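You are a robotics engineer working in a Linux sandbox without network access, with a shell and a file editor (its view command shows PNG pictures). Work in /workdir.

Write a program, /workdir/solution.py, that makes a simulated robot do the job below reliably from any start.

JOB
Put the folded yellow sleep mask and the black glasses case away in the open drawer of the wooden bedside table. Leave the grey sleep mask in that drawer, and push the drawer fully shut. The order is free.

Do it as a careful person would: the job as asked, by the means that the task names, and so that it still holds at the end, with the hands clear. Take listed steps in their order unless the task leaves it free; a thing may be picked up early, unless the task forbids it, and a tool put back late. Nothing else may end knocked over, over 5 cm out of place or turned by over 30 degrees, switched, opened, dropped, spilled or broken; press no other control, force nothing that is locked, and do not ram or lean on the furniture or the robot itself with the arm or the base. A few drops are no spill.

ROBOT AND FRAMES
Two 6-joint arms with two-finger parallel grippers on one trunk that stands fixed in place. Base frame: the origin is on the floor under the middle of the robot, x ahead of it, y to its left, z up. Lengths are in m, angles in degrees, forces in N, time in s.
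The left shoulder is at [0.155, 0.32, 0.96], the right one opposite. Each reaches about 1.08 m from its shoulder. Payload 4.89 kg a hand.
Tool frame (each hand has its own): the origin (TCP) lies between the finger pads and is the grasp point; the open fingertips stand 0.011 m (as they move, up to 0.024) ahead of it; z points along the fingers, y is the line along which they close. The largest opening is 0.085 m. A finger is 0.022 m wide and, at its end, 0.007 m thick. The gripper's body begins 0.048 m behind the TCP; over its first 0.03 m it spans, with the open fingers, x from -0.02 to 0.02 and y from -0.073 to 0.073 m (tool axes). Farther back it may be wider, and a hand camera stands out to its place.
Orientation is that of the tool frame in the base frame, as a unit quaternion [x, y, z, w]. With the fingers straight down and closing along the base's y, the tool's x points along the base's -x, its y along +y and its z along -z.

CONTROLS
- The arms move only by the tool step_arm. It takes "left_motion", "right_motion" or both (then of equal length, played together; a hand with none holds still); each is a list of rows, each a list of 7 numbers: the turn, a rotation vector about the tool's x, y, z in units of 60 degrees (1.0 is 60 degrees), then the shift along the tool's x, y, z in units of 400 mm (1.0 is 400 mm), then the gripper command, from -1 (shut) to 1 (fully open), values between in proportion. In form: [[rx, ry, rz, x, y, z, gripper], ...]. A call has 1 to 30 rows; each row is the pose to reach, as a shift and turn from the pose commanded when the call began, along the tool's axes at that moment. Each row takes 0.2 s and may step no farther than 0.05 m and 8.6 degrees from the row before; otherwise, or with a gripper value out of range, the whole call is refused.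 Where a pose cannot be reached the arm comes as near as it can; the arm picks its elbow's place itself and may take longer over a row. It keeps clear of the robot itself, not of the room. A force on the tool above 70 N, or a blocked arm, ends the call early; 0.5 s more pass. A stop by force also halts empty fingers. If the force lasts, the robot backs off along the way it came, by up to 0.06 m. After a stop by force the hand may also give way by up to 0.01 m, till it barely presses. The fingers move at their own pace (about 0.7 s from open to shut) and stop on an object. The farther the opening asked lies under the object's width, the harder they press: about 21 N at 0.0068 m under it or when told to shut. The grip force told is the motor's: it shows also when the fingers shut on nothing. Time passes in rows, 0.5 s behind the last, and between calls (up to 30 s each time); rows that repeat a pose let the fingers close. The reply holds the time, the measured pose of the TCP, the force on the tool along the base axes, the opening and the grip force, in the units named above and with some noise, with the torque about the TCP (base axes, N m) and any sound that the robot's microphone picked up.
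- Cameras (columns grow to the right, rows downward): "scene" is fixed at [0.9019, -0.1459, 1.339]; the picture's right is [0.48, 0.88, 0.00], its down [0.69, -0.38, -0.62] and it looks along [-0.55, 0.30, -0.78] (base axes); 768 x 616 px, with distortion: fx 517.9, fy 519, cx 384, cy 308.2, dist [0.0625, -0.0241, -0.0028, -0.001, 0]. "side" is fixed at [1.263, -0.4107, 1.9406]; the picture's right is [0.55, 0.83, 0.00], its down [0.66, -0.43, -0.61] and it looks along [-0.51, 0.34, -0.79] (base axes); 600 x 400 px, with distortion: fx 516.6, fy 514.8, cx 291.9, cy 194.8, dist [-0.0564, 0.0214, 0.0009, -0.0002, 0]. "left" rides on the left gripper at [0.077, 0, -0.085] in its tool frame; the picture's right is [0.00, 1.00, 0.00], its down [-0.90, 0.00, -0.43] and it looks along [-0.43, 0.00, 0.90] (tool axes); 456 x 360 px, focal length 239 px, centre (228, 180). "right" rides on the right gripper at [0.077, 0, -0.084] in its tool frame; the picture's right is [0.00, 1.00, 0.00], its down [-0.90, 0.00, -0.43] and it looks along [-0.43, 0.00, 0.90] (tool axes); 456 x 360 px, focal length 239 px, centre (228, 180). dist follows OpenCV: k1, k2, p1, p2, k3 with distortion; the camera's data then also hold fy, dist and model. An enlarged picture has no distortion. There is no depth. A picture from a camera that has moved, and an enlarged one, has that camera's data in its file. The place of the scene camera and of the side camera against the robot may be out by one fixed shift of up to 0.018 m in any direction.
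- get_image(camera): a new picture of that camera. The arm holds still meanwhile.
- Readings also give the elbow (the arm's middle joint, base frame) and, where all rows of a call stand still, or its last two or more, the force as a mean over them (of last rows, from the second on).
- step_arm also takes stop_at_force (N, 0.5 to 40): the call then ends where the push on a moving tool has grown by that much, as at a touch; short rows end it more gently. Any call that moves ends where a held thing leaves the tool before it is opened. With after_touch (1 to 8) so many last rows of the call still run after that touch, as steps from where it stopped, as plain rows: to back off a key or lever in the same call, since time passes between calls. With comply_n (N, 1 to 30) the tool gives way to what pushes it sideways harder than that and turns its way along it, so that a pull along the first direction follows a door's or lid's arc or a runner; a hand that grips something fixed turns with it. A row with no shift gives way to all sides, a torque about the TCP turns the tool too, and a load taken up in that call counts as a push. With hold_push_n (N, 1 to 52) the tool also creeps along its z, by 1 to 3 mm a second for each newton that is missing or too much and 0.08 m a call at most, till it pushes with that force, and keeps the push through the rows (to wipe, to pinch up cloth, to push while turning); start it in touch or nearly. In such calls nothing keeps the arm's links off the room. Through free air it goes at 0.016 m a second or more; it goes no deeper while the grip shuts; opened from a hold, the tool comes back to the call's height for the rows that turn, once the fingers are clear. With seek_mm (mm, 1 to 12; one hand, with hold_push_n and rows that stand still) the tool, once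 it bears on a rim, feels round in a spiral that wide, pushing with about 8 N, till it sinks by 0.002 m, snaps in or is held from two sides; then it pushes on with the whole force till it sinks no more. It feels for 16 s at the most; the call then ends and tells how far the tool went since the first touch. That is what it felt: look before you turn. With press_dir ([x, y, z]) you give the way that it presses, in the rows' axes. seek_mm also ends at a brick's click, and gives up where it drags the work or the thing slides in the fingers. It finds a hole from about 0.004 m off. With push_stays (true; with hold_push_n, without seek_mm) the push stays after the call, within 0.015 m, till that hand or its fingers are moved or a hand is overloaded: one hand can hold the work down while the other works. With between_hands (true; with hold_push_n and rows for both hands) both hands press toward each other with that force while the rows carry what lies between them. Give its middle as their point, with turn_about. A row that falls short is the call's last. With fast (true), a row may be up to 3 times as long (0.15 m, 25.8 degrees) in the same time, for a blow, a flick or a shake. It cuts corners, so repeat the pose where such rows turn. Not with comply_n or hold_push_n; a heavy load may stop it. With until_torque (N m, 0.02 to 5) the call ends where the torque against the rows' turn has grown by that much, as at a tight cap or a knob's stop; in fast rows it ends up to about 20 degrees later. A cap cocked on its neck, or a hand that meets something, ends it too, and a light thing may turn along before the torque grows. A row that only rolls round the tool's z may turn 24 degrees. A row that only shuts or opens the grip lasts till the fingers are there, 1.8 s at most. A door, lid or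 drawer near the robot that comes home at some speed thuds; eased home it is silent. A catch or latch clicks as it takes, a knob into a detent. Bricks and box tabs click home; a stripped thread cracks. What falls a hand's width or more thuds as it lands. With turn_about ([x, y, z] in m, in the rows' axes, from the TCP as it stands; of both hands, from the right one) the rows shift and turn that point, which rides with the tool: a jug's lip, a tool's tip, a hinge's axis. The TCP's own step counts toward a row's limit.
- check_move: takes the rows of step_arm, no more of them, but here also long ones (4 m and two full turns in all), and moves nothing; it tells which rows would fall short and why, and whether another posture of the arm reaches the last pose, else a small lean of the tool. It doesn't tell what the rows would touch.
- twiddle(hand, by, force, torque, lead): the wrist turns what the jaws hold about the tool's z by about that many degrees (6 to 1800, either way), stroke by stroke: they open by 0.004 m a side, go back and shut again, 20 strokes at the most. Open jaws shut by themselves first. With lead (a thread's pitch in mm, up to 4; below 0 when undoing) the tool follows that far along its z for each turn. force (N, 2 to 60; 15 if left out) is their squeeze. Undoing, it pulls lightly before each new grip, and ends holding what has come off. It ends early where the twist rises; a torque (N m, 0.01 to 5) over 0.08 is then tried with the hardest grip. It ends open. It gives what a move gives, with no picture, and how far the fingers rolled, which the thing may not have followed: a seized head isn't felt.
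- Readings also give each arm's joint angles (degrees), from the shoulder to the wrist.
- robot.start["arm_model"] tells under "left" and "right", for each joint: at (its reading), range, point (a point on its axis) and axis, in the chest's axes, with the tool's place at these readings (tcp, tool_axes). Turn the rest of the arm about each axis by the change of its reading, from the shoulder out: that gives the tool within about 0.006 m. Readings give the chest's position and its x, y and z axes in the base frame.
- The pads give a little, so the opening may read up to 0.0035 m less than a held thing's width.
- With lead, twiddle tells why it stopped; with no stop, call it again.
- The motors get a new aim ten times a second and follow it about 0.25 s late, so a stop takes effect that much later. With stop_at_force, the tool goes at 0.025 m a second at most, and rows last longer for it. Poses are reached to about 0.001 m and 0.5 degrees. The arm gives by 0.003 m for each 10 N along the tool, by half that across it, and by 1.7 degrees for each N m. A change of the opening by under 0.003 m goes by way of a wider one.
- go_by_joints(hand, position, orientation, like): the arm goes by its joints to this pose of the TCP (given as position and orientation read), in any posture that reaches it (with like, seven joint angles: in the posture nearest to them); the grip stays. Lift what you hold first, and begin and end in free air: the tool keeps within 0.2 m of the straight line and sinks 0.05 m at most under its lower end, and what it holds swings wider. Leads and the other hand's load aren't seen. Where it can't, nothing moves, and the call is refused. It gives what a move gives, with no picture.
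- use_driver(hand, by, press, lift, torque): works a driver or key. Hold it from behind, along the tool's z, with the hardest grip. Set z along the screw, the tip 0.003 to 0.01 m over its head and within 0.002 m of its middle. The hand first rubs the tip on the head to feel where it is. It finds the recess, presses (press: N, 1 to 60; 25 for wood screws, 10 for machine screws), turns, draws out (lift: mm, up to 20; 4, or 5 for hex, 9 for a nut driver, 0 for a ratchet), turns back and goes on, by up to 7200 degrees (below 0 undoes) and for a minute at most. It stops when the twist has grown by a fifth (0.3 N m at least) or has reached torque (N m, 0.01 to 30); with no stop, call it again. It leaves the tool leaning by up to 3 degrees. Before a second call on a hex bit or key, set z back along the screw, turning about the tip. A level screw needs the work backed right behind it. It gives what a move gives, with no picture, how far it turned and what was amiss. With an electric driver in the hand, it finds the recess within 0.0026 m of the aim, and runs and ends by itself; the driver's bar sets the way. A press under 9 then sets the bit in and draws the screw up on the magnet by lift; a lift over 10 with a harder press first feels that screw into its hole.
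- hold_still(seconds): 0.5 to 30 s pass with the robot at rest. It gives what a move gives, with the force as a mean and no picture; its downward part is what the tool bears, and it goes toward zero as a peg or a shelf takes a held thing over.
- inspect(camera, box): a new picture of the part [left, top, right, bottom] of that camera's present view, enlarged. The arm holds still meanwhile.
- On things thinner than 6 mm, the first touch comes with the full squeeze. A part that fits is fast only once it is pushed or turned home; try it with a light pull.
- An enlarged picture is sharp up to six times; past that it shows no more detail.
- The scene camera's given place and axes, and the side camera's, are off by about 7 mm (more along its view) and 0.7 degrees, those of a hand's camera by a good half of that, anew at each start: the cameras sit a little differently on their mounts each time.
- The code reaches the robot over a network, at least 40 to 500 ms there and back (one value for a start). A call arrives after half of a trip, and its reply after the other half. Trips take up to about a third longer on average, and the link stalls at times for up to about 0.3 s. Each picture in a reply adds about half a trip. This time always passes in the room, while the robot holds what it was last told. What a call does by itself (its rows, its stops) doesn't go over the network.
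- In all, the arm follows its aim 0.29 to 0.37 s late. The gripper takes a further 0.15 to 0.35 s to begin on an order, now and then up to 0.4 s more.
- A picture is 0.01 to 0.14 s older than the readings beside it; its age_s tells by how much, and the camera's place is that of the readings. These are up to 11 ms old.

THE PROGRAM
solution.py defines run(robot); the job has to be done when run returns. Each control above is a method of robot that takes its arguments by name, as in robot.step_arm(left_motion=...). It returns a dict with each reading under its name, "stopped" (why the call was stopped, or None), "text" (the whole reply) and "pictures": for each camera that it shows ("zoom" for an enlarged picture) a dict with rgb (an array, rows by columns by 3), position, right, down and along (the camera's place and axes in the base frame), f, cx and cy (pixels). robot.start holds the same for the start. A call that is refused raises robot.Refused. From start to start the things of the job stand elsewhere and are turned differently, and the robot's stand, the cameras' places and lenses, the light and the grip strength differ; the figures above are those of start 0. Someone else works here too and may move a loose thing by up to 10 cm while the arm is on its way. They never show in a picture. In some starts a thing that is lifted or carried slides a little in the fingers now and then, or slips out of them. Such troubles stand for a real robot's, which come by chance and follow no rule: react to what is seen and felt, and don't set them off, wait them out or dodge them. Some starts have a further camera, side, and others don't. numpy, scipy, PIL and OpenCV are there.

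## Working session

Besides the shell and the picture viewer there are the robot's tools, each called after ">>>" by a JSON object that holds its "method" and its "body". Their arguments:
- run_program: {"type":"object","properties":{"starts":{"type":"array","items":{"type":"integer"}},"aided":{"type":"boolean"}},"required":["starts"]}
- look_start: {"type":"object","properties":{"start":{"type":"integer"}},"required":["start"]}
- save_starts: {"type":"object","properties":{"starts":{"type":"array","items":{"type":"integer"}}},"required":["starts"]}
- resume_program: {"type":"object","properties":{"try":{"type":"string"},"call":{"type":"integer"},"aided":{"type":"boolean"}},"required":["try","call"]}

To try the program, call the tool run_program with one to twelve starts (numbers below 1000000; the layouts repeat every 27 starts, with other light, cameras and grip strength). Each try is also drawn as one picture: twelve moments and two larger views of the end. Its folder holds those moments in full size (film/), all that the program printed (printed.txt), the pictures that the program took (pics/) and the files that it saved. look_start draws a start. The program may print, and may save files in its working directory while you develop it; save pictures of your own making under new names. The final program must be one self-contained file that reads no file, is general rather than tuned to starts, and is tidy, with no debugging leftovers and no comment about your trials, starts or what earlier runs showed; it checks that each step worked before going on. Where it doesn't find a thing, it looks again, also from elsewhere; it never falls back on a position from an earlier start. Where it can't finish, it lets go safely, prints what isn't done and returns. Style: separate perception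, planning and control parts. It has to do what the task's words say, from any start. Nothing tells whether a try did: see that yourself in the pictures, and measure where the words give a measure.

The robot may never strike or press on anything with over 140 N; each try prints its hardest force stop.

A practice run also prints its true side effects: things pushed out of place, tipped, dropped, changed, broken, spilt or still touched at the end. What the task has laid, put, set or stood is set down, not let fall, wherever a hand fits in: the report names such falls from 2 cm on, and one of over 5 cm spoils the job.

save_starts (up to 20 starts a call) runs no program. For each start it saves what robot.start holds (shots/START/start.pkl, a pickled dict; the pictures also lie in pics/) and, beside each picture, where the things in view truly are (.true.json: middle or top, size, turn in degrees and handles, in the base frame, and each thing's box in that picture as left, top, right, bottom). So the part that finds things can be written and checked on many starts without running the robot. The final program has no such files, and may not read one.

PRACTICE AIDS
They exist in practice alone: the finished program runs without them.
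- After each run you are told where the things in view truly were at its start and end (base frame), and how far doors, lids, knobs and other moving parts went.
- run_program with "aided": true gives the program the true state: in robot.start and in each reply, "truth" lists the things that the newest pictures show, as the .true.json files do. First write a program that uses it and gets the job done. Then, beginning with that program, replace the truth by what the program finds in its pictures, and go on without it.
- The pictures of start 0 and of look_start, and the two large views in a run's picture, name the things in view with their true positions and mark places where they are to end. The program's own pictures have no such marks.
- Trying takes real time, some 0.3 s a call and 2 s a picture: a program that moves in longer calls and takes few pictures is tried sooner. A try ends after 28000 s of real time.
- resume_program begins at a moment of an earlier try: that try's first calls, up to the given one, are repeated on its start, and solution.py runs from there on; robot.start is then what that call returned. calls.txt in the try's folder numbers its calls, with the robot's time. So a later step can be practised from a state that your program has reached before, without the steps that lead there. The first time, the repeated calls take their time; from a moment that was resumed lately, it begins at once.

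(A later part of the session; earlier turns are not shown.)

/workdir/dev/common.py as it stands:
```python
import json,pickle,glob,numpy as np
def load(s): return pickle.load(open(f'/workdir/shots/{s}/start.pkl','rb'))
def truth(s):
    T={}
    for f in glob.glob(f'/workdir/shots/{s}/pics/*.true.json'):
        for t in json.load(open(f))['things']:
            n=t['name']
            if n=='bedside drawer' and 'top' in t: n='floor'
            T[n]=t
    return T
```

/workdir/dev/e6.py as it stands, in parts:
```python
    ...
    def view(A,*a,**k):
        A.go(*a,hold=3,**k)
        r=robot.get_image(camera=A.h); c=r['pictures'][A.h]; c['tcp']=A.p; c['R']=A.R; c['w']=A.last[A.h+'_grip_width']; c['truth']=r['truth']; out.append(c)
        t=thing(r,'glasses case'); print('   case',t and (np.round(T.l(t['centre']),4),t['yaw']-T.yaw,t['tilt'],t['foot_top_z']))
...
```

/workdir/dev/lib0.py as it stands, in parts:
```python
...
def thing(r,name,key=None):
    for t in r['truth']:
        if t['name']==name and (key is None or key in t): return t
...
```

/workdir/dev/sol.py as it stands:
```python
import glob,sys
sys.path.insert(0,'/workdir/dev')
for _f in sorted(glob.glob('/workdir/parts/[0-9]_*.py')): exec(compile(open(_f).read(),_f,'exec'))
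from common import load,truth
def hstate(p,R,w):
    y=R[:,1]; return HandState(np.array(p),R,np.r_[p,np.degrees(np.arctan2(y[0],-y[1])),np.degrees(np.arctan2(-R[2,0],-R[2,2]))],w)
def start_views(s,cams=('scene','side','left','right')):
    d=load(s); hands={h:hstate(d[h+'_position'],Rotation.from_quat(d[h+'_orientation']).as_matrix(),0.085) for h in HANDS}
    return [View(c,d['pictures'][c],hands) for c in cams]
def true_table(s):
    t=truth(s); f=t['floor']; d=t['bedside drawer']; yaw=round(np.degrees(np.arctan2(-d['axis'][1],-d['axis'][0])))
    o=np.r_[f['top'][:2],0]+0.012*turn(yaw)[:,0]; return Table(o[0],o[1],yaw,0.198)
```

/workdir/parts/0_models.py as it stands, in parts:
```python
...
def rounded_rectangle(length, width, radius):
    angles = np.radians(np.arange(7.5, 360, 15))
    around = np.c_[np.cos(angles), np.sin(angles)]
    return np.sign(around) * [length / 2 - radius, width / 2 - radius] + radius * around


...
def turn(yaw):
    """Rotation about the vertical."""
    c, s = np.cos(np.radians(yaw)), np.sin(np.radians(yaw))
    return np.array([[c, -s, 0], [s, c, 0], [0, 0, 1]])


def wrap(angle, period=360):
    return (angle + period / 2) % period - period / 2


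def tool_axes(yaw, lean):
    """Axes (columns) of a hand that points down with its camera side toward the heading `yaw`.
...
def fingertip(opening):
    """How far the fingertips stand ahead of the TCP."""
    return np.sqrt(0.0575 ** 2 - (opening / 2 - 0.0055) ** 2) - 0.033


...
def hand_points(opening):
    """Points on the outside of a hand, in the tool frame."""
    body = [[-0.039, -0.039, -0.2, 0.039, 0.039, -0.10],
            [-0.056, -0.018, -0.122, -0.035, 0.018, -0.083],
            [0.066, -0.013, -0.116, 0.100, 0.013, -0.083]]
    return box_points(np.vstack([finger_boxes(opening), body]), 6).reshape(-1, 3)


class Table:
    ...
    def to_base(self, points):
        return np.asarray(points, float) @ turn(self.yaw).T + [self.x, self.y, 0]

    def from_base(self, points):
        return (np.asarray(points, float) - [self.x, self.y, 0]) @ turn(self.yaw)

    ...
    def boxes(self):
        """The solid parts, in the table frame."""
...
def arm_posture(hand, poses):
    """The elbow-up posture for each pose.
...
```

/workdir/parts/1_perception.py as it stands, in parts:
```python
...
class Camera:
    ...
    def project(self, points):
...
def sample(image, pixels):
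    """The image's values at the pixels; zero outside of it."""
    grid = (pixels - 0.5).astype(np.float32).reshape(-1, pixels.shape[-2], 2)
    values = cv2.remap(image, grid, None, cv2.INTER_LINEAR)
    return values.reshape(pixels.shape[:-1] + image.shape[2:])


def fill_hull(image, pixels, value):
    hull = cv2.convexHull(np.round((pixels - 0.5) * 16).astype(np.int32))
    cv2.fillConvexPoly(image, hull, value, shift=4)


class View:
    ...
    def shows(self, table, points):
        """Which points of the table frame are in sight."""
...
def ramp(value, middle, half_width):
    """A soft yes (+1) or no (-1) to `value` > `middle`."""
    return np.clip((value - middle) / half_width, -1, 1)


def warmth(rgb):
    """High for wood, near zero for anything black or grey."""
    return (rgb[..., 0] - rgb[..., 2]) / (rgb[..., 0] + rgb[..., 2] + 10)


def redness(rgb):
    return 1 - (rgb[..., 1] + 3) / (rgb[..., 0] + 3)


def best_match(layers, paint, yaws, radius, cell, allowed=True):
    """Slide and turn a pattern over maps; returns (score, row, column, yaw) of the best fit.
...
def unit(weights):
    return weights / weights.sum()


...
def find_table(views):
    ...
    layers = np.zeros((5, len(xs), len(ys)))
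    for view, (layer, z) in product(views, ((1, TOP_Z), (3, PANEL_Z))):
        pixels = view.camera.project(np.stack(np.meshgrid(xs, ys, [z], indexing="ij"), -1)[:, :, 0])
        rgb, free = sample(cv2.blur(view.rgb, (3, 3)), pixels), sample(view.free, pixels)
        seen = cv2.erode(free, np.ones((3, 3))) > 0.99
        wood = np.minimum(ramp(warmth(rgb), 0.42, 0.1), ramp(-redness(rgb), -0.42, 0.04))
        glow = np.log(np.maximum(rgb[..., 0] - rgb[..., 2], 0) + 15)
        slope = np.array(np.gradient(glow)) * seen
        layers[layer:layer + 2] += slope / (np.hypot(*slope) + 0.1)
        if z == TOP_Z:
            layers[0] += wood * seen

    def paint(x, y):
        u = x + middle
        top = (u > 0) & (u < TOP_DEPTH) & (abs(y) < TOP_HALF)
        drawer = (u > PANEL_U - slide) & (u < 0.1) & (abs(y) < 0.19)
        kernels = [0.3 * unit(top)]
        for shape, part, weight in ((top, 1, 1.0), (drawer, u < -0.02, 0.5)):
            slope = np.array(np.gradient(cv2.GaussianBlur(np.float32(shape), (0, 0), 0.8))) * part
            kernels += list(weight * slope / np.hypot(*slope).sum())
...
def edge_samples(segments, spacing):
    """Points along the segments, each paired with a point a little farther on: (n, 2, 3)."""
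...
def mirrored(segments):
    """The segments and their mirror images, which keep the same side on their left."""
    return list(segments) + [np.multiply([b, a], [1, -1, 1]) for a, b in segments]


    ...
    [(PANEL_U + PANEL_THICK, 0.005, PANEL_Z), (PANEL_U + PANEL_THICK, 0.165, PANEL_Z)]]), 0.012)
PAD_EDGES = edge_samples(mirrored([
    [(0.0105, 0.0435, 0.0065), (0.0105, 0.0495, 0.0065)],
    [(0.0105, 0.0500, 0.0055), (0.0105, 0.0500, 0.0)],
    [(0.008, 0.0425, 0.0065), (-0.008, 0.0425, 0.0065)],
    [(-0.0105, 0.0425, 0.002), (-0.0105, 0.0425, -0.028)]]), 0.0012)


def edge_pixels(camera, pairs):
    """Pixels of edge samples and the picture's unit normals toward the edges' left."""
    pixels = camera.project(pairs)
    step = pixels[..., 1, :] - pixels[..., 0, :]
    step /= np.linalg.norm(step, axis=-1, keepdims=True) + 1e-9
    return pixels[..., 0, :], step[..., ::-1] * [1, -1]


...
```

```bash
cd /workdir/parts; python3 - <<'E'
s=open('1_perception.py').read()
a=s.index('PAD_EDGES = '); b=s.index('def edge_pixels')
s=s[:a]+'''PAD_EDGES = edge_samples(mirrored([
    [(0.0105, 0.0440, 0.009), (0.0105, 0.0480, 0.009)],
    [(0.0105, 0.0495, 0.006), (0.0105, 0.0495, 0.001)],
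    [(0.006, 0.0425, 0.011), (-0.006, 0.0425, 0.011)],
    [(-0.0103, 0.0425, 0.002), (-0.0103, 0.0425, -0.022)]]), 0.001)


'''+s[b:]
s=s.replace('''        layers[layer:layer + 2] += slope / (np.hypot(*slope) + 0.1)
        if z == TOP_Z:
            layers[0] += wood * seen
''','''        trust = 1.0 if view.hand else 0.4
        layers[layer:layer + 2] += trust * slope / (np.hypot(*slope) + 0.1)
        if z == TOP_Z:
            layers[0] += trust * wood * seen
''')
s+='''
# ---- The loose things ------------------------------------------------------------------

Area = namedtuple("Area", "u_low u_high v_low v_high z")       # where to look for a thing
TABLE_TOP = Area(0.0, TOP_DEPTH, -TOP_HALF, TOP_HALF, TOP_Z)
BED = Area(-0.75, 0.30, -0.80, BED_EDGE, BED_Z)


def drawer_floor(table):
    return Area(table.front, 0.03, -SIDE_INNER, SIDE_INNER, DRAWER_Z)


def around(spot, reach):
    return Area(spot.u - reach, spot.u + reach, spot.v - reach, spot.v + reach, spot.z)


def outside_by(outline, x, y):
    """How far points lie outside of a convex outline; negative inside."""
    sides = np.roll(outline, -1, 0) - outline
    normals = sides[:, ::-1] * [1, -1] / np.linalg.norm(sides, axis=1, keepdims=True)
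    offsets = (normals * outline).sum(1)
    normals, offsets = normals * np.sign(offsets)[:, None], abs(offsets)
    return (np.stack([x, y], -1) @ normals.T - offsets).max(-1)


def colour_cue(thing, rgb, on_wood):
    """Per pixel, from -1 to 1: does it have the thing's colour?"""
    if thing is YELLOW_MASK:
        yellowness = (rgb[..., 1] - rgb[..., 2]) / (rgb[..., 1] + rgb[..., 2] + 10)
        return np.minimum(ramp(yellowness, 0.14, 0.05), ramp(-redness(rgb), -0.22, 0.05))
    if on_wood:
        return ramp(-warmth(rgb), -0.33, 0.1)
    return ramp(-rgb.max(-1), -55, 15)


def pattern(thing, x, y):
    """Weights for the colour cue and the darkness cue; a perfect match scores 1."""
    outside = outside_by(thing.outline, x, y)
    body, ring = np.clip(-outside / 0.003, 0, 1), np.clip(2 - abs(outside - 0.01) / 0.004, 0, 1)
    if thing is CASE:
        return [0.5 * unit(body) - 0.5 * unit(ring)]
    strap = np.clip((STRAP_WIDTH / 2 - abs(y)) / 0.003, 0, 1) * (outside < 0)
    cloth = body * np.clip((abs(y) - STRAP_WIDTH / 2) / 0.003, 0, 1)
    beside = cloth * (abs(y) < 1.5 * STRAP_WIDTH)
    return [0.35 * unit(cloth) - 0.35 * unit(ring), 0.15 * unit(strap) - 0.15 * unit(beside)]


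def find_thing(thing, view, table, area):
    """The best match for a thing lying in the area: (score up to 1, spot)."""
    cell, margin = (0.002 if area.u_high - area.u_low < 0.3 else 0.004), 0.1
    us = np.arange(area.u_low - margin, area.u_high + margin, cell)
    vs = np.arange(area.v_low - margin, area.v_high + margin, cell)
    z = area.z + (0.02 if thing is CASE else 0.014)
    points = np.stack(np.meshgrid(us, vs, [z], indexing="ij"), -1)[:, :, 0]
    seen = view.shows(table, points)
    if not seen.any():
        return 0.0, None
    rgb = sample(view.rgb, view.camera.project(table.to_base(points)))
    light = np.log(rgb.sum(-1) + 30)
    strap_size = round(2 * STRAP_WIDTH / cell)
    darkness = cv2.morphologyEx(light, cv2.MORPH_BLACKHAT, np.ones((strap_size, strap_size)))
    layers = [colour_cue(thing, rgb, area.z != BED_Z) * seen, ramp(darkness, 0.35, 0.25) * seen]
    allowed = np.zeros_like(seen)
    allowed[round(margin / cell):-round(margin / cell), round(margin / cell):-round(margin / cell)] = 1

    def match(yaws):
        return best_match(layers, lambda x, y: pattern(thing, x, y), yaws, margin, cell, allowed)

    yaw = match(range(0, 180 if thing is CASE else 360, 10))[3]
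    score, row, column, yaw = match(range(yaw - 6, yaw + 7, 2))
    return score, Spot(us[row], vs[column], area.z, yaw)


def case_surface():
    """Points on the glasses case, about its middle."""
    rise = np.radians(np.linspace(-90, 90, 9))
    return np.vstack([np.c_[rounded_rectangle(0.159 - 2 * shrink, CASE_WIDTH - 2 * shrink,
                                              0.027 - shrink), np.full(24, z)]
                      for shrink, z in zip(0.018 * (1 - np.cos(rise)), 0.02 * np.sin(rise))])


CASE_SURFACE = case_surface()


def fit_case_outline(view, place, start, steps):
    """Adjust values until the case, put by `place(values)`, covers the grey part of the view.

    Returns the values and how well the outline agrees, from -1 to 1.
    """
    cue = colour_cue(CASE, view.rgb, True) * view.free

    def covered(values):
        image = np.zeros(cue.shape, np.uint8)
        fill_hull(image, view.camera.project(place(values)), 1)
        return image > 0

    simplex = np.vstack([start, start + np.diag(steps)])
    values = minimize(lambda values: -cue[covered(values)].sum(dtype=float), start,
                      method="Nelder-Mead",
                      options=dict(initial_simplex=simplex, xatol=1e-2, fatol=1, maxfev=250)).x
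    inside = covered(values)
    ring = (cv2.dilate(np.uint8(inside), np.ones((21, 21))) > 0) & ~inside
    return values, (cue[inside].sum() / (view.free[inside].sum() + 1)
                    - cue[ring].sum() / (view.free[ring].sum() + 1)) / 2


def measure_case(view, table, spot):
    """The spot of the lying case, corrected for the slant at which a near camera sees it."""
    def place(values):
        u, v, yaw = values
        return table.to_base(CASE_SURFACE @ turn(yaw).T + [u, v, spot.z + CASE.height / 2])

    (u, v, yaw), _ = fit_case_outline(view, place, np.array([spot.u, spot.v, spot.yaw]),
                                      [0.004, 0.004, 3])
    return Spot(u, v, spot.z, yaw)

'''
open('1_perception.py','w').write(s)
E
cat > ../dev/t_things.py <<'E'
from sol import *
import time
def tspot(T,t,z):
    p=T.from_base(t['centre']); return Spot(p[0],p[1],z,t.get('yaw',0)-T.yaw)
for s in range(0,27):
    T=true_table(s); tr=truth(s); V=start_views(s); o=[]; t0=time.time()
    for v in V:
        sc,sp=find_thing(CASE,v,T,TABLE_TOP); t=tspot(T,tr['glasses case'],TOP_Z)
        o.append('%.2f %4.0f %4.0f %3.0f'%(sc,(sp.u-t.u)*1e3,(sp.v-t.v)*1e3,wrap(sp.yaw-t.yaw,180)) if sp else ' '*18)
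    o.append('M')
    for v in V:
        sc,sp=find_thing(YELLOW_MASK,v,T,BED); t=tspot(T,tr['yellow sleep mask'],BED_Z)
        o.append('%.2f %4.0f %4.0f %3.0f'%(sc,(sp.u-t.u)*1e3,(sp.v-t.v)*1e3,sp.yaw) if sp else ' '*18)
    print('%2d'%s,' | '.join(o),'%.1fs'%(time.time()-t0),flush=True)
E
cd ../dev; timeout 500 python3 t_things.py
```

```text
 0 0.84  -13  -27   4 | 0.93   -9  -31   4 | 0.95   -1   -3   2 | 0.18  -89 -415 -14 | M | 0.86   13  -27 160 | 0.90   13  -27 160 | 0.03  485   81 106 | 0.40   13  -11 150 7.2s
 1 0.72   -4   10   2 | 0.82    4  -10   0 | 0.44   -4   -6   0 | 0.95    4   -2   2 | M | 0.85   17    5 160 | 0.80   21  -11 160 | 0.08  421   81  72 | 0.83   17   -3 156 7.1s
 2 0.66    6  -12   2 | 0.58    6    4   2 | 0.95   -2   -8   2 | 0.18   94 -128 -20 | M | 0.83   26  -14 162 | 0.91   22    2 158 | 0.13  474   70  90 | 0.82   14   -2 156 6.9s
 3 0.83   12   23  -2 | 0.82   -4    3  -4 | 0.97    4   -5   0 | 0.18 -240   47  80 | M | 0.83   21    9 160 | 0.81    9    5 160 | 0.04  313   81  80 | 0.86   13   -3 158 6.8s
 4 0.89    5  -15  -4 | 0.74   -3  -11   0 | 0.88   -3   -3   0 | 0.26   29  -47 -68 | M | 0.86   14  -15 160 | 0.27   14   33 296 | 0.13  458   -3  90 | 0.70   18   -3 158 7.4s
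 5 0.85    9    3   4 | 0.83    9  -13   4 | 0.69   -3   -1   2 | 0.18 -115 -101 -36 | M | 0.83    5   -7 160 | 0.85   29  -23 160 | 0.05  333   81  72 | 0.22  461  -35 166 7.6s
 6 0.83  -24  -19  -1 | 0.93    4   -7   1 | 0.80    0   -3   1 | 0.42  -72  -31 -71 | M | 0.77   10  -15 162 | 0.39    6   37 296 | 0.02  642   81  70 | 0.27  314   81   2 7.0s
 7 0.88   -8   -8  -5 | 0.27  -84 -228 -67 | 0.90    4   -8   1 | 0.18 -168 -140  33 | M | 0.89   13   -7 158 | 0.86    9   -7 162 | 0.01  309   81  90 | 0.85   17   -7 158 7.4s
 8 0.90    6    2   2 | 0.95  -14  -18   2 | 0.98   10   -6   0 | 0.18 -122 -222 -48 | M | 0.84    9   -3 160 | 0.82    9  -19 160 | 0.17  625    5 290 | 0.22  513  -27 164 7.2s
 9 0.57  -49   -9   2 | 0.63  -13   -5 -10 | 0.96    7  -13   0 | 0.18  -77  -53  22 | M | 0.80  -10   -7 160 | 0.84    6   -3 160 | 0.12  518   77  84 | 0.81   14   -3 158 7.1s
10 0.45  -11  -43   7 | 0.70    1   -7  11 | 0.91    5   -3  -3 | 0.18    9 -123  13 | M | 0.80   13  -23 162 | 0.88    9   -7 160 | 0.01  417   81  90 | 0.84   13   -7 158 6.9s
11 0.90   -6   14  -2 | 0.95    2    6  -2 | 0.87  -10  -14  -2 | 0.18   66  -62  44 | M | 0.55    9   21 154 | 0.87   25   -3 158 | 0.07  365   81  68 | 0.84   25   -7 158 6.9s
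12 0.18   69 -108  89 | 0.94   -3   -4  -1 | 0.85   -3    0  -3 | 0.18  -39 -124  35 | M | 0.86   22   -3 160 | 0.81   18   -3 158 | 0.09  378   81 204 | 0.32   26   -7 154 6.8s
13 0.80  -52  -25  -5 | 0.68  -12   -9  -3 | 0.89    8   -1  -1 | 0.22  -76 -409 -77 | M | 0.85  -18  -14 160 | 0.90   -2  -14 158 | 0.13  598   74 226 | 0.66   18   -2 154 6.8s
14 0.86   27  -11  -3 | 0.90   -1    5  -1 | 0.67   -1  -11  -5 | 0.18  -25 -147  63 | M | 0.86   13  -15 158 | 0.81   13    1 160 | 0.13  557   57 224 | 0.34   21  -15 164 7.0s
15 0.79   -2    7  -1 | 0.85  -18  -21   1 | 0.82    2   -5  -1 | 0.18  134 -173 -53 | M | 0.81   -6   -6 160 | 0.84   18  -18 160 | 0.13  566   74  90 | 0.29  138 -230 302 6.8s
16 0.86  -11  -33   3 | 0.82    9    7   3 | 0.87   -7   -1   3 | 0.18  145 -177 -79 | M | 0.81   13  -23 160 | 0.76   21   -3 160 | 0.13  397   65 218 | 0.85   17   -7 158 7.0s
17 0.88  -15  -11  -2 | 0.92   -7  -23   2 | 0.93   -3    1   0 | 0.18   61 -231 -76 | M | 0.19  138 -194 302 | 0.88   14  -18 160 | 0.12  410   78 222 | 0.52   14  -10 154 6.8s
18 0.86  -22   11   1 | 0.95  -18  -13  -3 | 0.78   -2   -9   3 | 0.18  -78 -125  71 | M | 0.34  -11   57 298 | 0.89   -3  -11 160 | 0.12  533   81 160 | 0.56   21  -15 156 6.8s
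19 0.83   12   -1  -6 | 0.82   -4  -17   0 | 0.83   -0  -13   0 | 0.18 -136  -65 -90 | M | 0.85    2   -3 160 | 0.82   26  -11 162 | 0.10  386   81 204 | 0.74   22  -11 154 6.8s
20 0.96    3  -13   3 | 0.86    3  -13   1 | 0.93    7    3   1 | 0.18   -5 -145 -59 | M | 0.88   33  -11 158 | 0.91   21  -11 160 | 0.12  473   69 220 | 0.87   13   -7 156 6.8s
21 0.89   -4   -7   1 | 0.91   -4    1   5 | 0.30 -104  213 -53 | 0.22   -8  -83  63 | M | 0.89   25   -3 158 | 0.26  133 -199 302 |                    | 0.28   -3   13 340 5.4s
22 0.85   28   19  -1 | 0.93    4   -1  -3 | 0.57   -8   -1  -1 | 0.31    4    3   5 | M | 0.83   29   -3 162 | 0.81   25   -7 160 | 0.13  485   73  94 | 0.82   21    1 158 7.1s
23 0.62  -11   15   2 | 0.66    5    3   6 | 0.90    1   -9  -2 | 0.18 -243  -61 -26 | M | 0.87    9    9 160 | 0.87   25    1 160 | 0.08  389   77  76 | 0.83   17    1 156 6.9s
24 0.95   -6  -13  -2 | 0.92   10   -1  -4 | 0.91   -6   -5   0 | 0.18   30 -113  32 | M | 0.86   25  -11 160 | 0.78   25   -7 162 | 0.10  385   77 204 | 0.76   13   -3 154 6.9s
25 0.78  -26  -10   2 | 0.92   -6    2   4 | 0.76    6   -6  -2 | 0.18 -174    2 -30 | M | 0.87    1   -7 158 | 0.85   21   -3 160 | 0.12  521   81 220 | 0.31   17  -15 164 7.0s
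26 0.76   -0   -6  -3 | 0.89    4    6   3 | 0.92   -4  -10   1 | 0.18   28 -150 -83 | M | 0.85   17    5 162 | 0.86   25   -3 158 | 0.14  477   21  90 | 0.85   13   -7 156 6.8s
```

```bash
cd /workdir/parts; cat > 2_planning.py <<'E'

# ======================================================================================
# Planning
# ======================================================================================

TRAVEL_Z = 0.58         # an empty hand passes over everything at this height
CARRY_Z = 0.545         # a held thing just clears the table's posts at this one
ENTRY_RISE = 0.025      # height over its place at which a thing is eased under the table's top
CAMERA_SEAT = np.array([0.077, 0, -0.085])
DIRECTIONS = np.array([turn(angle)[:2, 0] for angle in range(0, 360, 10)])

# How each thing is taken: height of the TCP over the support, opening at which it is let go, and
# how much its outline may give against a wall.
Handling = namedtuple("Handling", "height release give")
HANDLING = {CASE.name: Handling(0.0265, 0.076, 0.0), YELLOW_MASK.name: Handling(0.032, 0.070, 0.008)}
PINCH_HEIGHT = 0.0165

# A thing in the hand: its outline about the TCP (x toward the camera side), the height of the TCP
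# over the support when it is set down, and the lean at which it is level.
Load = namedtuple("Load", "thing outline height lean")
Grasp = namedtuple("Grasp", "hand pose load")
Places = namedtuple("Places", "poses entries merits extents")


def raised(pose, by):
    return pose + [0, 0, by, 0, 0]


def at_height(pose, z):
    return raised(pose, z - pose[2])


def laid_out(outline, u, v, yaw):
    return outline @ turn(yaw)[:2, :2].T + [u, v]


def extent(points):
    """How far the points reach in each of the DIRECTIONS."""
    return (points @ DIRECTIONS.T).max(-2)


def gap_between(extent_a, extent_b):
    return (-extent_a - np.roll(extent_b, len(DIRECTIONS) // 2, -1)).max(-1)


def distance_to_boxes(points, boxes):
    beyond = np.maximum(boxes[:, :3] - points[..., None, :], points[..., None, :] - boxes[:, 3:])
    return (np.linalg.norm(np.maximum(beyond, 0), axis=-1) + np.minimum(beyond.max(-1), 0)).min(-1)


def interpolate(hand, start, goals, step):
    """Poses along straight lines, turning the way that keeps the last joint within its range."""
    path = [start]
    for goal in goals:
        ends = arm_posture(hand, [path[-1], goal])
        swing = np.diff(ends.heading - ends.roll)[0]
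        change = goal - path[-1]
        change[3] = swing + wrap(change[3] - swing)
        count = int(max(np.linalg.norm(change[:3]) / step, np.hypot(*change[3:]) / 7.5)) + 1
        path += list(path[-1] + np.outer(np.arange(1, count + 1) / count, change))
    return np.array(path[1:])


class Planner:
    """Chooses poses and paths, given the table, the hands' poses and what the drawer holds."""

    def __init__(self, table, poses, contents):
        self.table, self.poses, self.contents = table, poses, contents

    def leeway(self, hand, poses, mind_other_arm=True):
        """For each pose, the least of its margins to the arm's limits and to the surroundings."""
        arm = arm_posture(hand, poses)
        in_room, links = self.table.from_base(arm.centres), slice(-len(HAND_SPHERES))
        margins = [arm.slack,
                   (distance_to_boxes(in_room, TALL_ROOM) - arm.radii - 0.005).min(1),
                   (distance_to_boxes(in_room, LOW_ROOM) - arm.radii - 0.005)[:, links].min(1),
                   (distance_to_boxes(arm.centres, TRUNK) - arm.radii - 0.02).min(1)]
        if mind_other_arm:
            other = HANDS[1 - HANDS.index(hand)]
            margins.append(self._apart(arm, arm_posture(other, self.poses[other])) - 0.04)
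        return np.min(margins, axis=0)

    @staticmethod
    def _apart(postures, other):
        """Distance from each of the postures to the single posture of the other arm."""
        between = np.linalg.norm(postures.centres[:, :, None] - other.centres[0], axis=-1)
        return (between - postures.radii[:, None] - other.radii).min((1, 2))

    def effort(self, hand, poses):
        """A rough measure of the way from the hand's pose to each of the poses."""
        poses = np.atleast_2d(poses)
        roll = arm_posture(hand, poses).roll - arm_posture(hand, self.poses[hand]).roll
        return np.linalg.norm(poses[:, :3] - self.poses[hand][:3], axis=1) + abs(roll) / 300

    def route(self, hand, goal, lowest):
        """Waypoints to the goal that cross over at `lowest` or higher; None if there is no way."""
        start = self.poses[hand]
        if np.hypot(*(goal - start)[:2]) < 0.015 and abs(wrap(goal - start)[3:]).max() < 12:
            return [goal]
        first, last = (at_height(pose, max(pose[2], lowest)) for pose in (start, goal))
        detours = [[], [np.r_[first[:3], last[3:]]], [np.r_[last[:3], first[3:]]]]
        middle = (first + last)[:2] / 2 - ARM_BASE[hand][:2]
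        for radius, z in product((0.55, 0.45, 0.65), (max(first[2], last[2]), 0.85)):
            hub = np.r_[ARM_BASE[hand][:2] + radius * middle / np.linalg.norm(middle), z]
            detours.append([np.r_[hub, first[3], 0], np.r_[hub, last[3], 0]])
        needed = min(self.leeway(hand, [start, goal]).min() - 0.003, 0)
        for detour in detours:
            waypoints = [first, *detour, last, goal]
            if self.leeway(hand, interpolate(hand, start, waypoints, 0.03)).min() >= needed:
                return waypoints
        return None

    def _cheapest(self, hand, poses, costs):
        """Of the poses that the hand can get to with room to spare, the one that costs least."""
        leeway = self.leeway(hand, poses)
        costs = costs + 0.3 * self.effort(hand, poses) - 10 * np.minimum(leeway, 0.04)
        return next((poses[i] for i in np.argsort(costs)
                     if leeway[i] > 0 and self.route(hand, poses[i], TRAVEL_Z)), None)

    def lookout(self, hand, eye, toward_front=0):
        """A pose that puts the camera at `eye`, looking down or that far toward the front."""
        yaws = np.arange(0, 360, 15)
        leans = -12 + toward_front * np.cos(np.radians(yaws))
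        tcp = eye - tool_axes(yaws, leans) @ CAMERA_SEAT
        poses = self.table.pose(*tcp.T, yaws, leans)
        return self._cheapest(hand, poses, 0.3 * np.sin(np.radians(yaws)) ** 2)

    def rest(self, hand):
        """A pose in which this arm is out of the other's way; None if it has no way to one."""
        other = HANDS[1 - HANDS.index(hand)]
        work = [self.table.pose(u, v, z, 0)[:3] for u, v, z in (
            *product((-0.25, 0.05, 0.3), (-0.2, 0.2), (0.4, 0.7)), (-0.35, -0.45, 0.55))]
        busy = arm_posture(other, np.c_[work, np.zeros((len(work), 2))])
        poses = np.array([[*(ARM_BASE[hand] + radius * turn(heading)[:, 0])[:2], 0.88,
                           heading + 180, 0]
                          for heading, radius in product(range(-80, 81, 10), (0.38, 0.48))])
        apart = [self._apart(busy, arm_posture(hand, pose)).min() for pose in poses]
        return self._cheapest(hand, poses, -10 * np.minimum(apart, 0.15))

    def places(self, load):
        """The better ways to set the load down in the drawer (table frame).

        The hand must fit through the drawer's opening; the load may end up under the top.
        """
        table, handling = self.table, HANDLING[load.thing.name]
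        u, v = (grid.ravel() for grid in np.meshgrid(np.arange(table.front + 0.03, -0.03, 0.003),
                                                     np.arange(-0.13, 0.131, 0.005)))
        shift = np.c_[u, v] @ DIRECTIONS.T
        z = DRAWER_Z + load.height
        found = []
        for yaw in range(0, 360, 4):
            hand = hand_points(handling.release) @ tool_axes(yaw, load.lean).T + [0, 0, z]
            thing = laid_out(load.outline, 0, 0, yaw)
            low, high = thing.min(0) + handling.give, thing.max(0) - handling.give
            sunk = hand[hand[:, 2] < PANEL_Z + 0.01, :2]
            front, right = np.minimum(sunk.min(0), low)
            left = max(sunk[:, 1].max(), high[1])
            back = hand[hand[:, 2] < TOP_Z + 0.01, 0].max()
            entry_front = min(hand[hand[:, 2] < PANEL_Z + 0.01 - ENTRY_RISE, 0].min(), low[0])
            entry_back = max(back, high[0])
            entry = np.minimum(u, (table.front - entry_front - entry_back) / 2)
            room = np.min([u + front - table.front, -u - back, v + right + SIDE_INNER,
                           SIDE_INNER - v - left, -entry - entry_back], axis=0)
            reach, fingers = shift + extent(thing), shift + extent(hand[hand[:, 2] < z, :2])
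            gap = np.full(len(u), 0.01)
            for other, spot in self.contents.values():
                there = extent(laid_out(other.outline, spot.u, spot.v, spot.yaw))
                gap = np.minimum(gap, gap_between(np.maximum(reach, fingers), there))
                if other is CASE:
                    room = np.minimum(room, gap_between(fingers, there) + 0.005)
            merit = 3 * np.minimum(room, 0.009) + np.minimum(room, 0.016) + gap
            best = [i for i in np.argsort(-merit)[:60:3] if room[i] > 0.004]
            found.append((table.pose(u[best], v[best], z, yaw, load.lean),
                          table.pose(entry[best], v[best], z + ENTRY_RISE, yaw, load.lean),
                          merit[best], reach[best]))
        return Places(*map(np.concatenate, zip(*found)))

    def best_place(self, hand, load, places=None):
        """(merit, entry pose, final pose) for setting the load down; None if it can't be done."""
        places = places or self.places(load)
        merits = places.merits
        if load.thing is CASE and YELLOW_MASK.name not in self.contents:
            later = self.places(Load(YELLOW_MASK, MASK_OUTLINE, HANDLING[YELLOW_MASK.name].height, 0))
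            good = np.argsort(-later.merits)[:400]
            gaps = np.array([gap_between(one, later.extents[good]) for one in places.extents])
            if gaps.size:
                merits = merits + (later.merits[good] + np.minimum(gaps, 0.01)).max(1) - 0.06
        for i in np.argsort(-merits):
            entry, pose = places.entries[i], places.poses[i]
            if self.leeway(hand, [at_height(entry, CARRY_Z), entry, pose], False).min() > 0.005:
                return merits[i], entry, pose
        return None

    def grasp_pose(self, thing, spot, flip, lean):
        height = HANDLING[thing.name].height if thing is CASE else PINCH_HEIGHT
        return self.table.pose(spot.u, spot.v, spot.z + height, spot.yaw + flip, lean)

    def grasp(self, thing, spot, hands):
        """The best grasp from which the thing can also be set down; None if there is none."""
        for leans in ((0,), (-8, 8), (-15, 15), (-22, 22)):
            options = []
            for hand, flip, lean in product(hands, (0, 180), leans):
                pose = self.grasp_pose(thing, spot, flip, lean)
                leeway = self.leeway(hand, [pose, raised(pose, 0.09)], False).min()
                load = Load(thing, laid_out(thing.outline, 0, 0, flip), HANDLING[thing.name].height, lean)
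                place = leeway > 0 and self.best_place(hand, load)
                if place:
                    leeway = min(leeway, self.leeway(hand, place[2], False)[0] + 0.02, 0.05)
                    worth = place[0] + 0.3 * leeway - 0.003 * self.effort(hand, pose)[0]
                    options.append((worth, Grasp(hand, pose, load)))
            if options:
                return max(options, key=lambda option: option[0])[1]
        return None

    def push_pose(self, v, slide, short_by=0.0):
        """Shut fingers against the drawer's front, leaning more as it nears the table's top."""
        lean = 30 * np.clip(1 - slide / 0.2, 0, 1)
        lead = fingertip(0) * np.sin(np.radians(lean)) + 0.011 * np.cos(np.radians(lean))
        return self.table.pose(PANEL_U - slide - lead - short_by, v, PANEL_Z - 0.003, 180, lean)

    def push(self):
        """(hand, v) for pushing the drawer shut; None if no hand can."""
        options = []
        for hand, v in product(HANDS, (-0.12, -0.06, 0.06, 0.12)):
            start = self.push_pose(v, self.table.slide, 0.025)
            poses = [at_height(start, TRAVEL_Z), start]
            poses += [self.push_pose(v, slide) for slide in np.linspace(self.table.slide, 0, 8)]
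            leeway = self.leeway(hand, poses, False).min()
            if leeway > 0:
                worth = min(leeway, 0.04) - 0.05 * abs(v) - 0.02 * self.effort(hand, start)[0]
                options.append((worth, hand, v))
        return max(options)[1:] if options else None

E
cat > ../dev/t_plan.py <<'E'
from sol import *
import time
np.set_printoptions(precision=3,suppress=True,linewidth=200)
def tp(T,p): return np.r_[T.from_base(p[:3]),wrap(p[3]-T.yaw),p[4]]
for s in eval(sys.argv[1]):
    T=true_table(s); tr=truth(s); d=load(s); t0=time.time()
    poses={h:np.r_[d[h+'_position'],180,0] for h in HANDS}
    cont={GREY_MASK.name:(GREY_MASK,Spot(-0.087,0.074,DRAWER_Z,180))}
    P=Planner(T,poses,cont); c=T.from_base(tr['glasses case']['centre']); m=T.from_base(tr['yellow sleep mask']['centre'])
    print('---',s,'table',T.x.round(3),T.y.round(3),T.yaw,'case',c[:2],tr['glasses case']['yaw']-T.yaw)
    for thing,spot in((CASE,Spot(c[0],c[1],TOP_Z,tr['glasses case']['yaw']-T.yaw)),(YELLOW_MASK,Spot(m[0]+.015,m[1]-.005,BED_Z,158))):
        g=P.grasp(thing,spot,HANDS)
        if g is None: print('NO GRASP'); continue
        o=HANDS[1-HANDS.index(g.hand)]; r=P.rest(o); poses[o]=r
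        lk=P.lookout(g.hand,np.array([0.01,0,0.76]),12); poses[g.hand]=lk
        r1=P.route(g.hand,raised(g.pose,0.09),TRAVEL_Z); lw=P.leeway(g.hand,g.pose); poses[g.hand]=at_height(g.pose,CARRY_Z)
        me,en,pl=P.best_place(g.hand,g.load); r2=P.route(g.hand,at_height(en,CARRY_Z),CARRY_Z); poses[g.hand]=at_height(en,TRAVEL_Z)
        q=tp(T,pl); print(g.hand,'rest',r,'look',tp(T,lk)[3:],'grasp',tp(T,g.pose)[3:],lw,'routes',r1 and len(r1),r2 and len(r2),'place %.4f'%me,q,'entry %.3f'%tp(T,en)[0],P.leeway(g.hand,pl))
        cont[thing.name]=(thing,Spot(q[0],q[1],DRAWER_Z,q[3]))
    print(P.push(),'%.1fs'%(time.time()-t0),flush=True)
E
cd ../dev; timeout 550 python3 t_plan.py "[0,1,4,6,21,7]"
```

```text
--- 0 table 0.484 0.337 45 case [0.233 0.182] -168.0
left rest [  0.533  -0.503   0.88  170.      0.   ] look [-180.  -24.] grasp [-168.    0.] [0.07] routes 3 3 place 0.0063 [  -0.074   -0.09     0.334 -140.       0.   ] entry -0.085 [0.007]
left rest [  0.533  -0.503   0.88  170.      0.   ] look [-180.  -24.] grasp [158.  -8.] [0.01] routes 3 3 place 0.0370 [ -0.101  -0.02    0.339 144.     -8.   ] entry -0.101 [0.019]
('left', -0.06) 5.3s
--- 1 table 0.484 0.266 45 case [ 0.14  -0.151] -206.0
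left rest [  0.417  -0.55    0.88  160.      0.   ] look [-180.  -24.] grasp [154.   0.] [0.07] routes 3 3 place 0.0063 [  -0.074   -0.09     0.334 -140.       0.   ] entry -0.085 [0.007]
left rest [  0.417  -0.55    0.88  160.      0.   ] look [-180.  -24.] grasp [158. -15.] [0.003] routes 3 3 place 0.0367 [ -0.104  -0.025   0.339 140.    -15.   ] entry -0.104 [0.007]
('left', -0.06) 12.8s
--- 4 table 0.555 0.196 45 case [ 0.075 -0.074] -112.0
left rest [  0.511  -0.584   0.88  160.      0.   ] look [-180.  -24.] grasp [68.  0.] [0.07] routes 3 3 place 0.0063 [  -0.074   -0.09     0.334 -140.       0.   ] entry -0.085 [0.007]
right rest [  0.19    0.777   0.88  250.      0.   ] look [135.    -20.485] grasp [-22.   0.] [0.03] routes 3 3 place 0.0356 [ -0.092  -0.025   0.339 -48.      0.   ] entry -0.092 [0.008]
('right', -0.06) 2.5s
--- 6 table 0.682 0.096 0 case [ 0.2   -0.106] -123.0
right rest [  0.511   0.584   0.88  200.      0.   ] look [150.    -22.392] grasp [ 57. -15.] [0.017] routes 3 3 place 0.0078 [ -0.08   -0.095   0.334 -40.    -15.   ] entry -0.085 [0.023]
right rest [  0.511   0.584   0.88  200.      0.   ] look [0. 0.] grasp [-22.   0.] [0.015] routes 3 3 place 0.0327 [  -0.078   -0.02     0.339 -132.       0.   ] entry -0.085 [0.011]
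('right', -0.06) 1.7s
--- 21 table 0.781 -0.504 0 case [0.168 0.022] 49.0
right rest [  0.3     0.004   0.88  120.      0.   ] look [-180.  -24.] grasp [-131.    0.] [0.002] routes 3 3 place 0.0063 [  -0.074   -0.09     0.334 -140.       0.   ] entry -0.085 [0.007]
right rest [  0.3     0.004   0.88  120.      0.   ] look [-180.  -24.] grasp [-22.   0.] [0.061] routes 3 3 place 0.0356 [ -0.092  -0.025   0.339 -48.      0.   ] entry -0.092 [0.025]
('right', -0.06) 1.9s
--- 7 table 0.484 0.337 45 case [0.216 0.171] -57.0
left rest [  0.533  -0.503   0.88  170.      0.   ] look [-180.  -24.] grasp [123.   0.] [0.07] routes 3 3 place 0.0063 [  -0.074   -0.09     0.334 -140.       0.   ] entry -0.085 [0.007]
left rest [  0.533  -0.503   0.88  170.      0.   ] look [-180.  -24.] grasp [158.  -8.] [0.01] routes 3 3 place 0.0370 [ -0.101  -0.02    0.339 144.     -8.   ] entry -0.101 [0.019]
('left', -0.06) 5.3s
```

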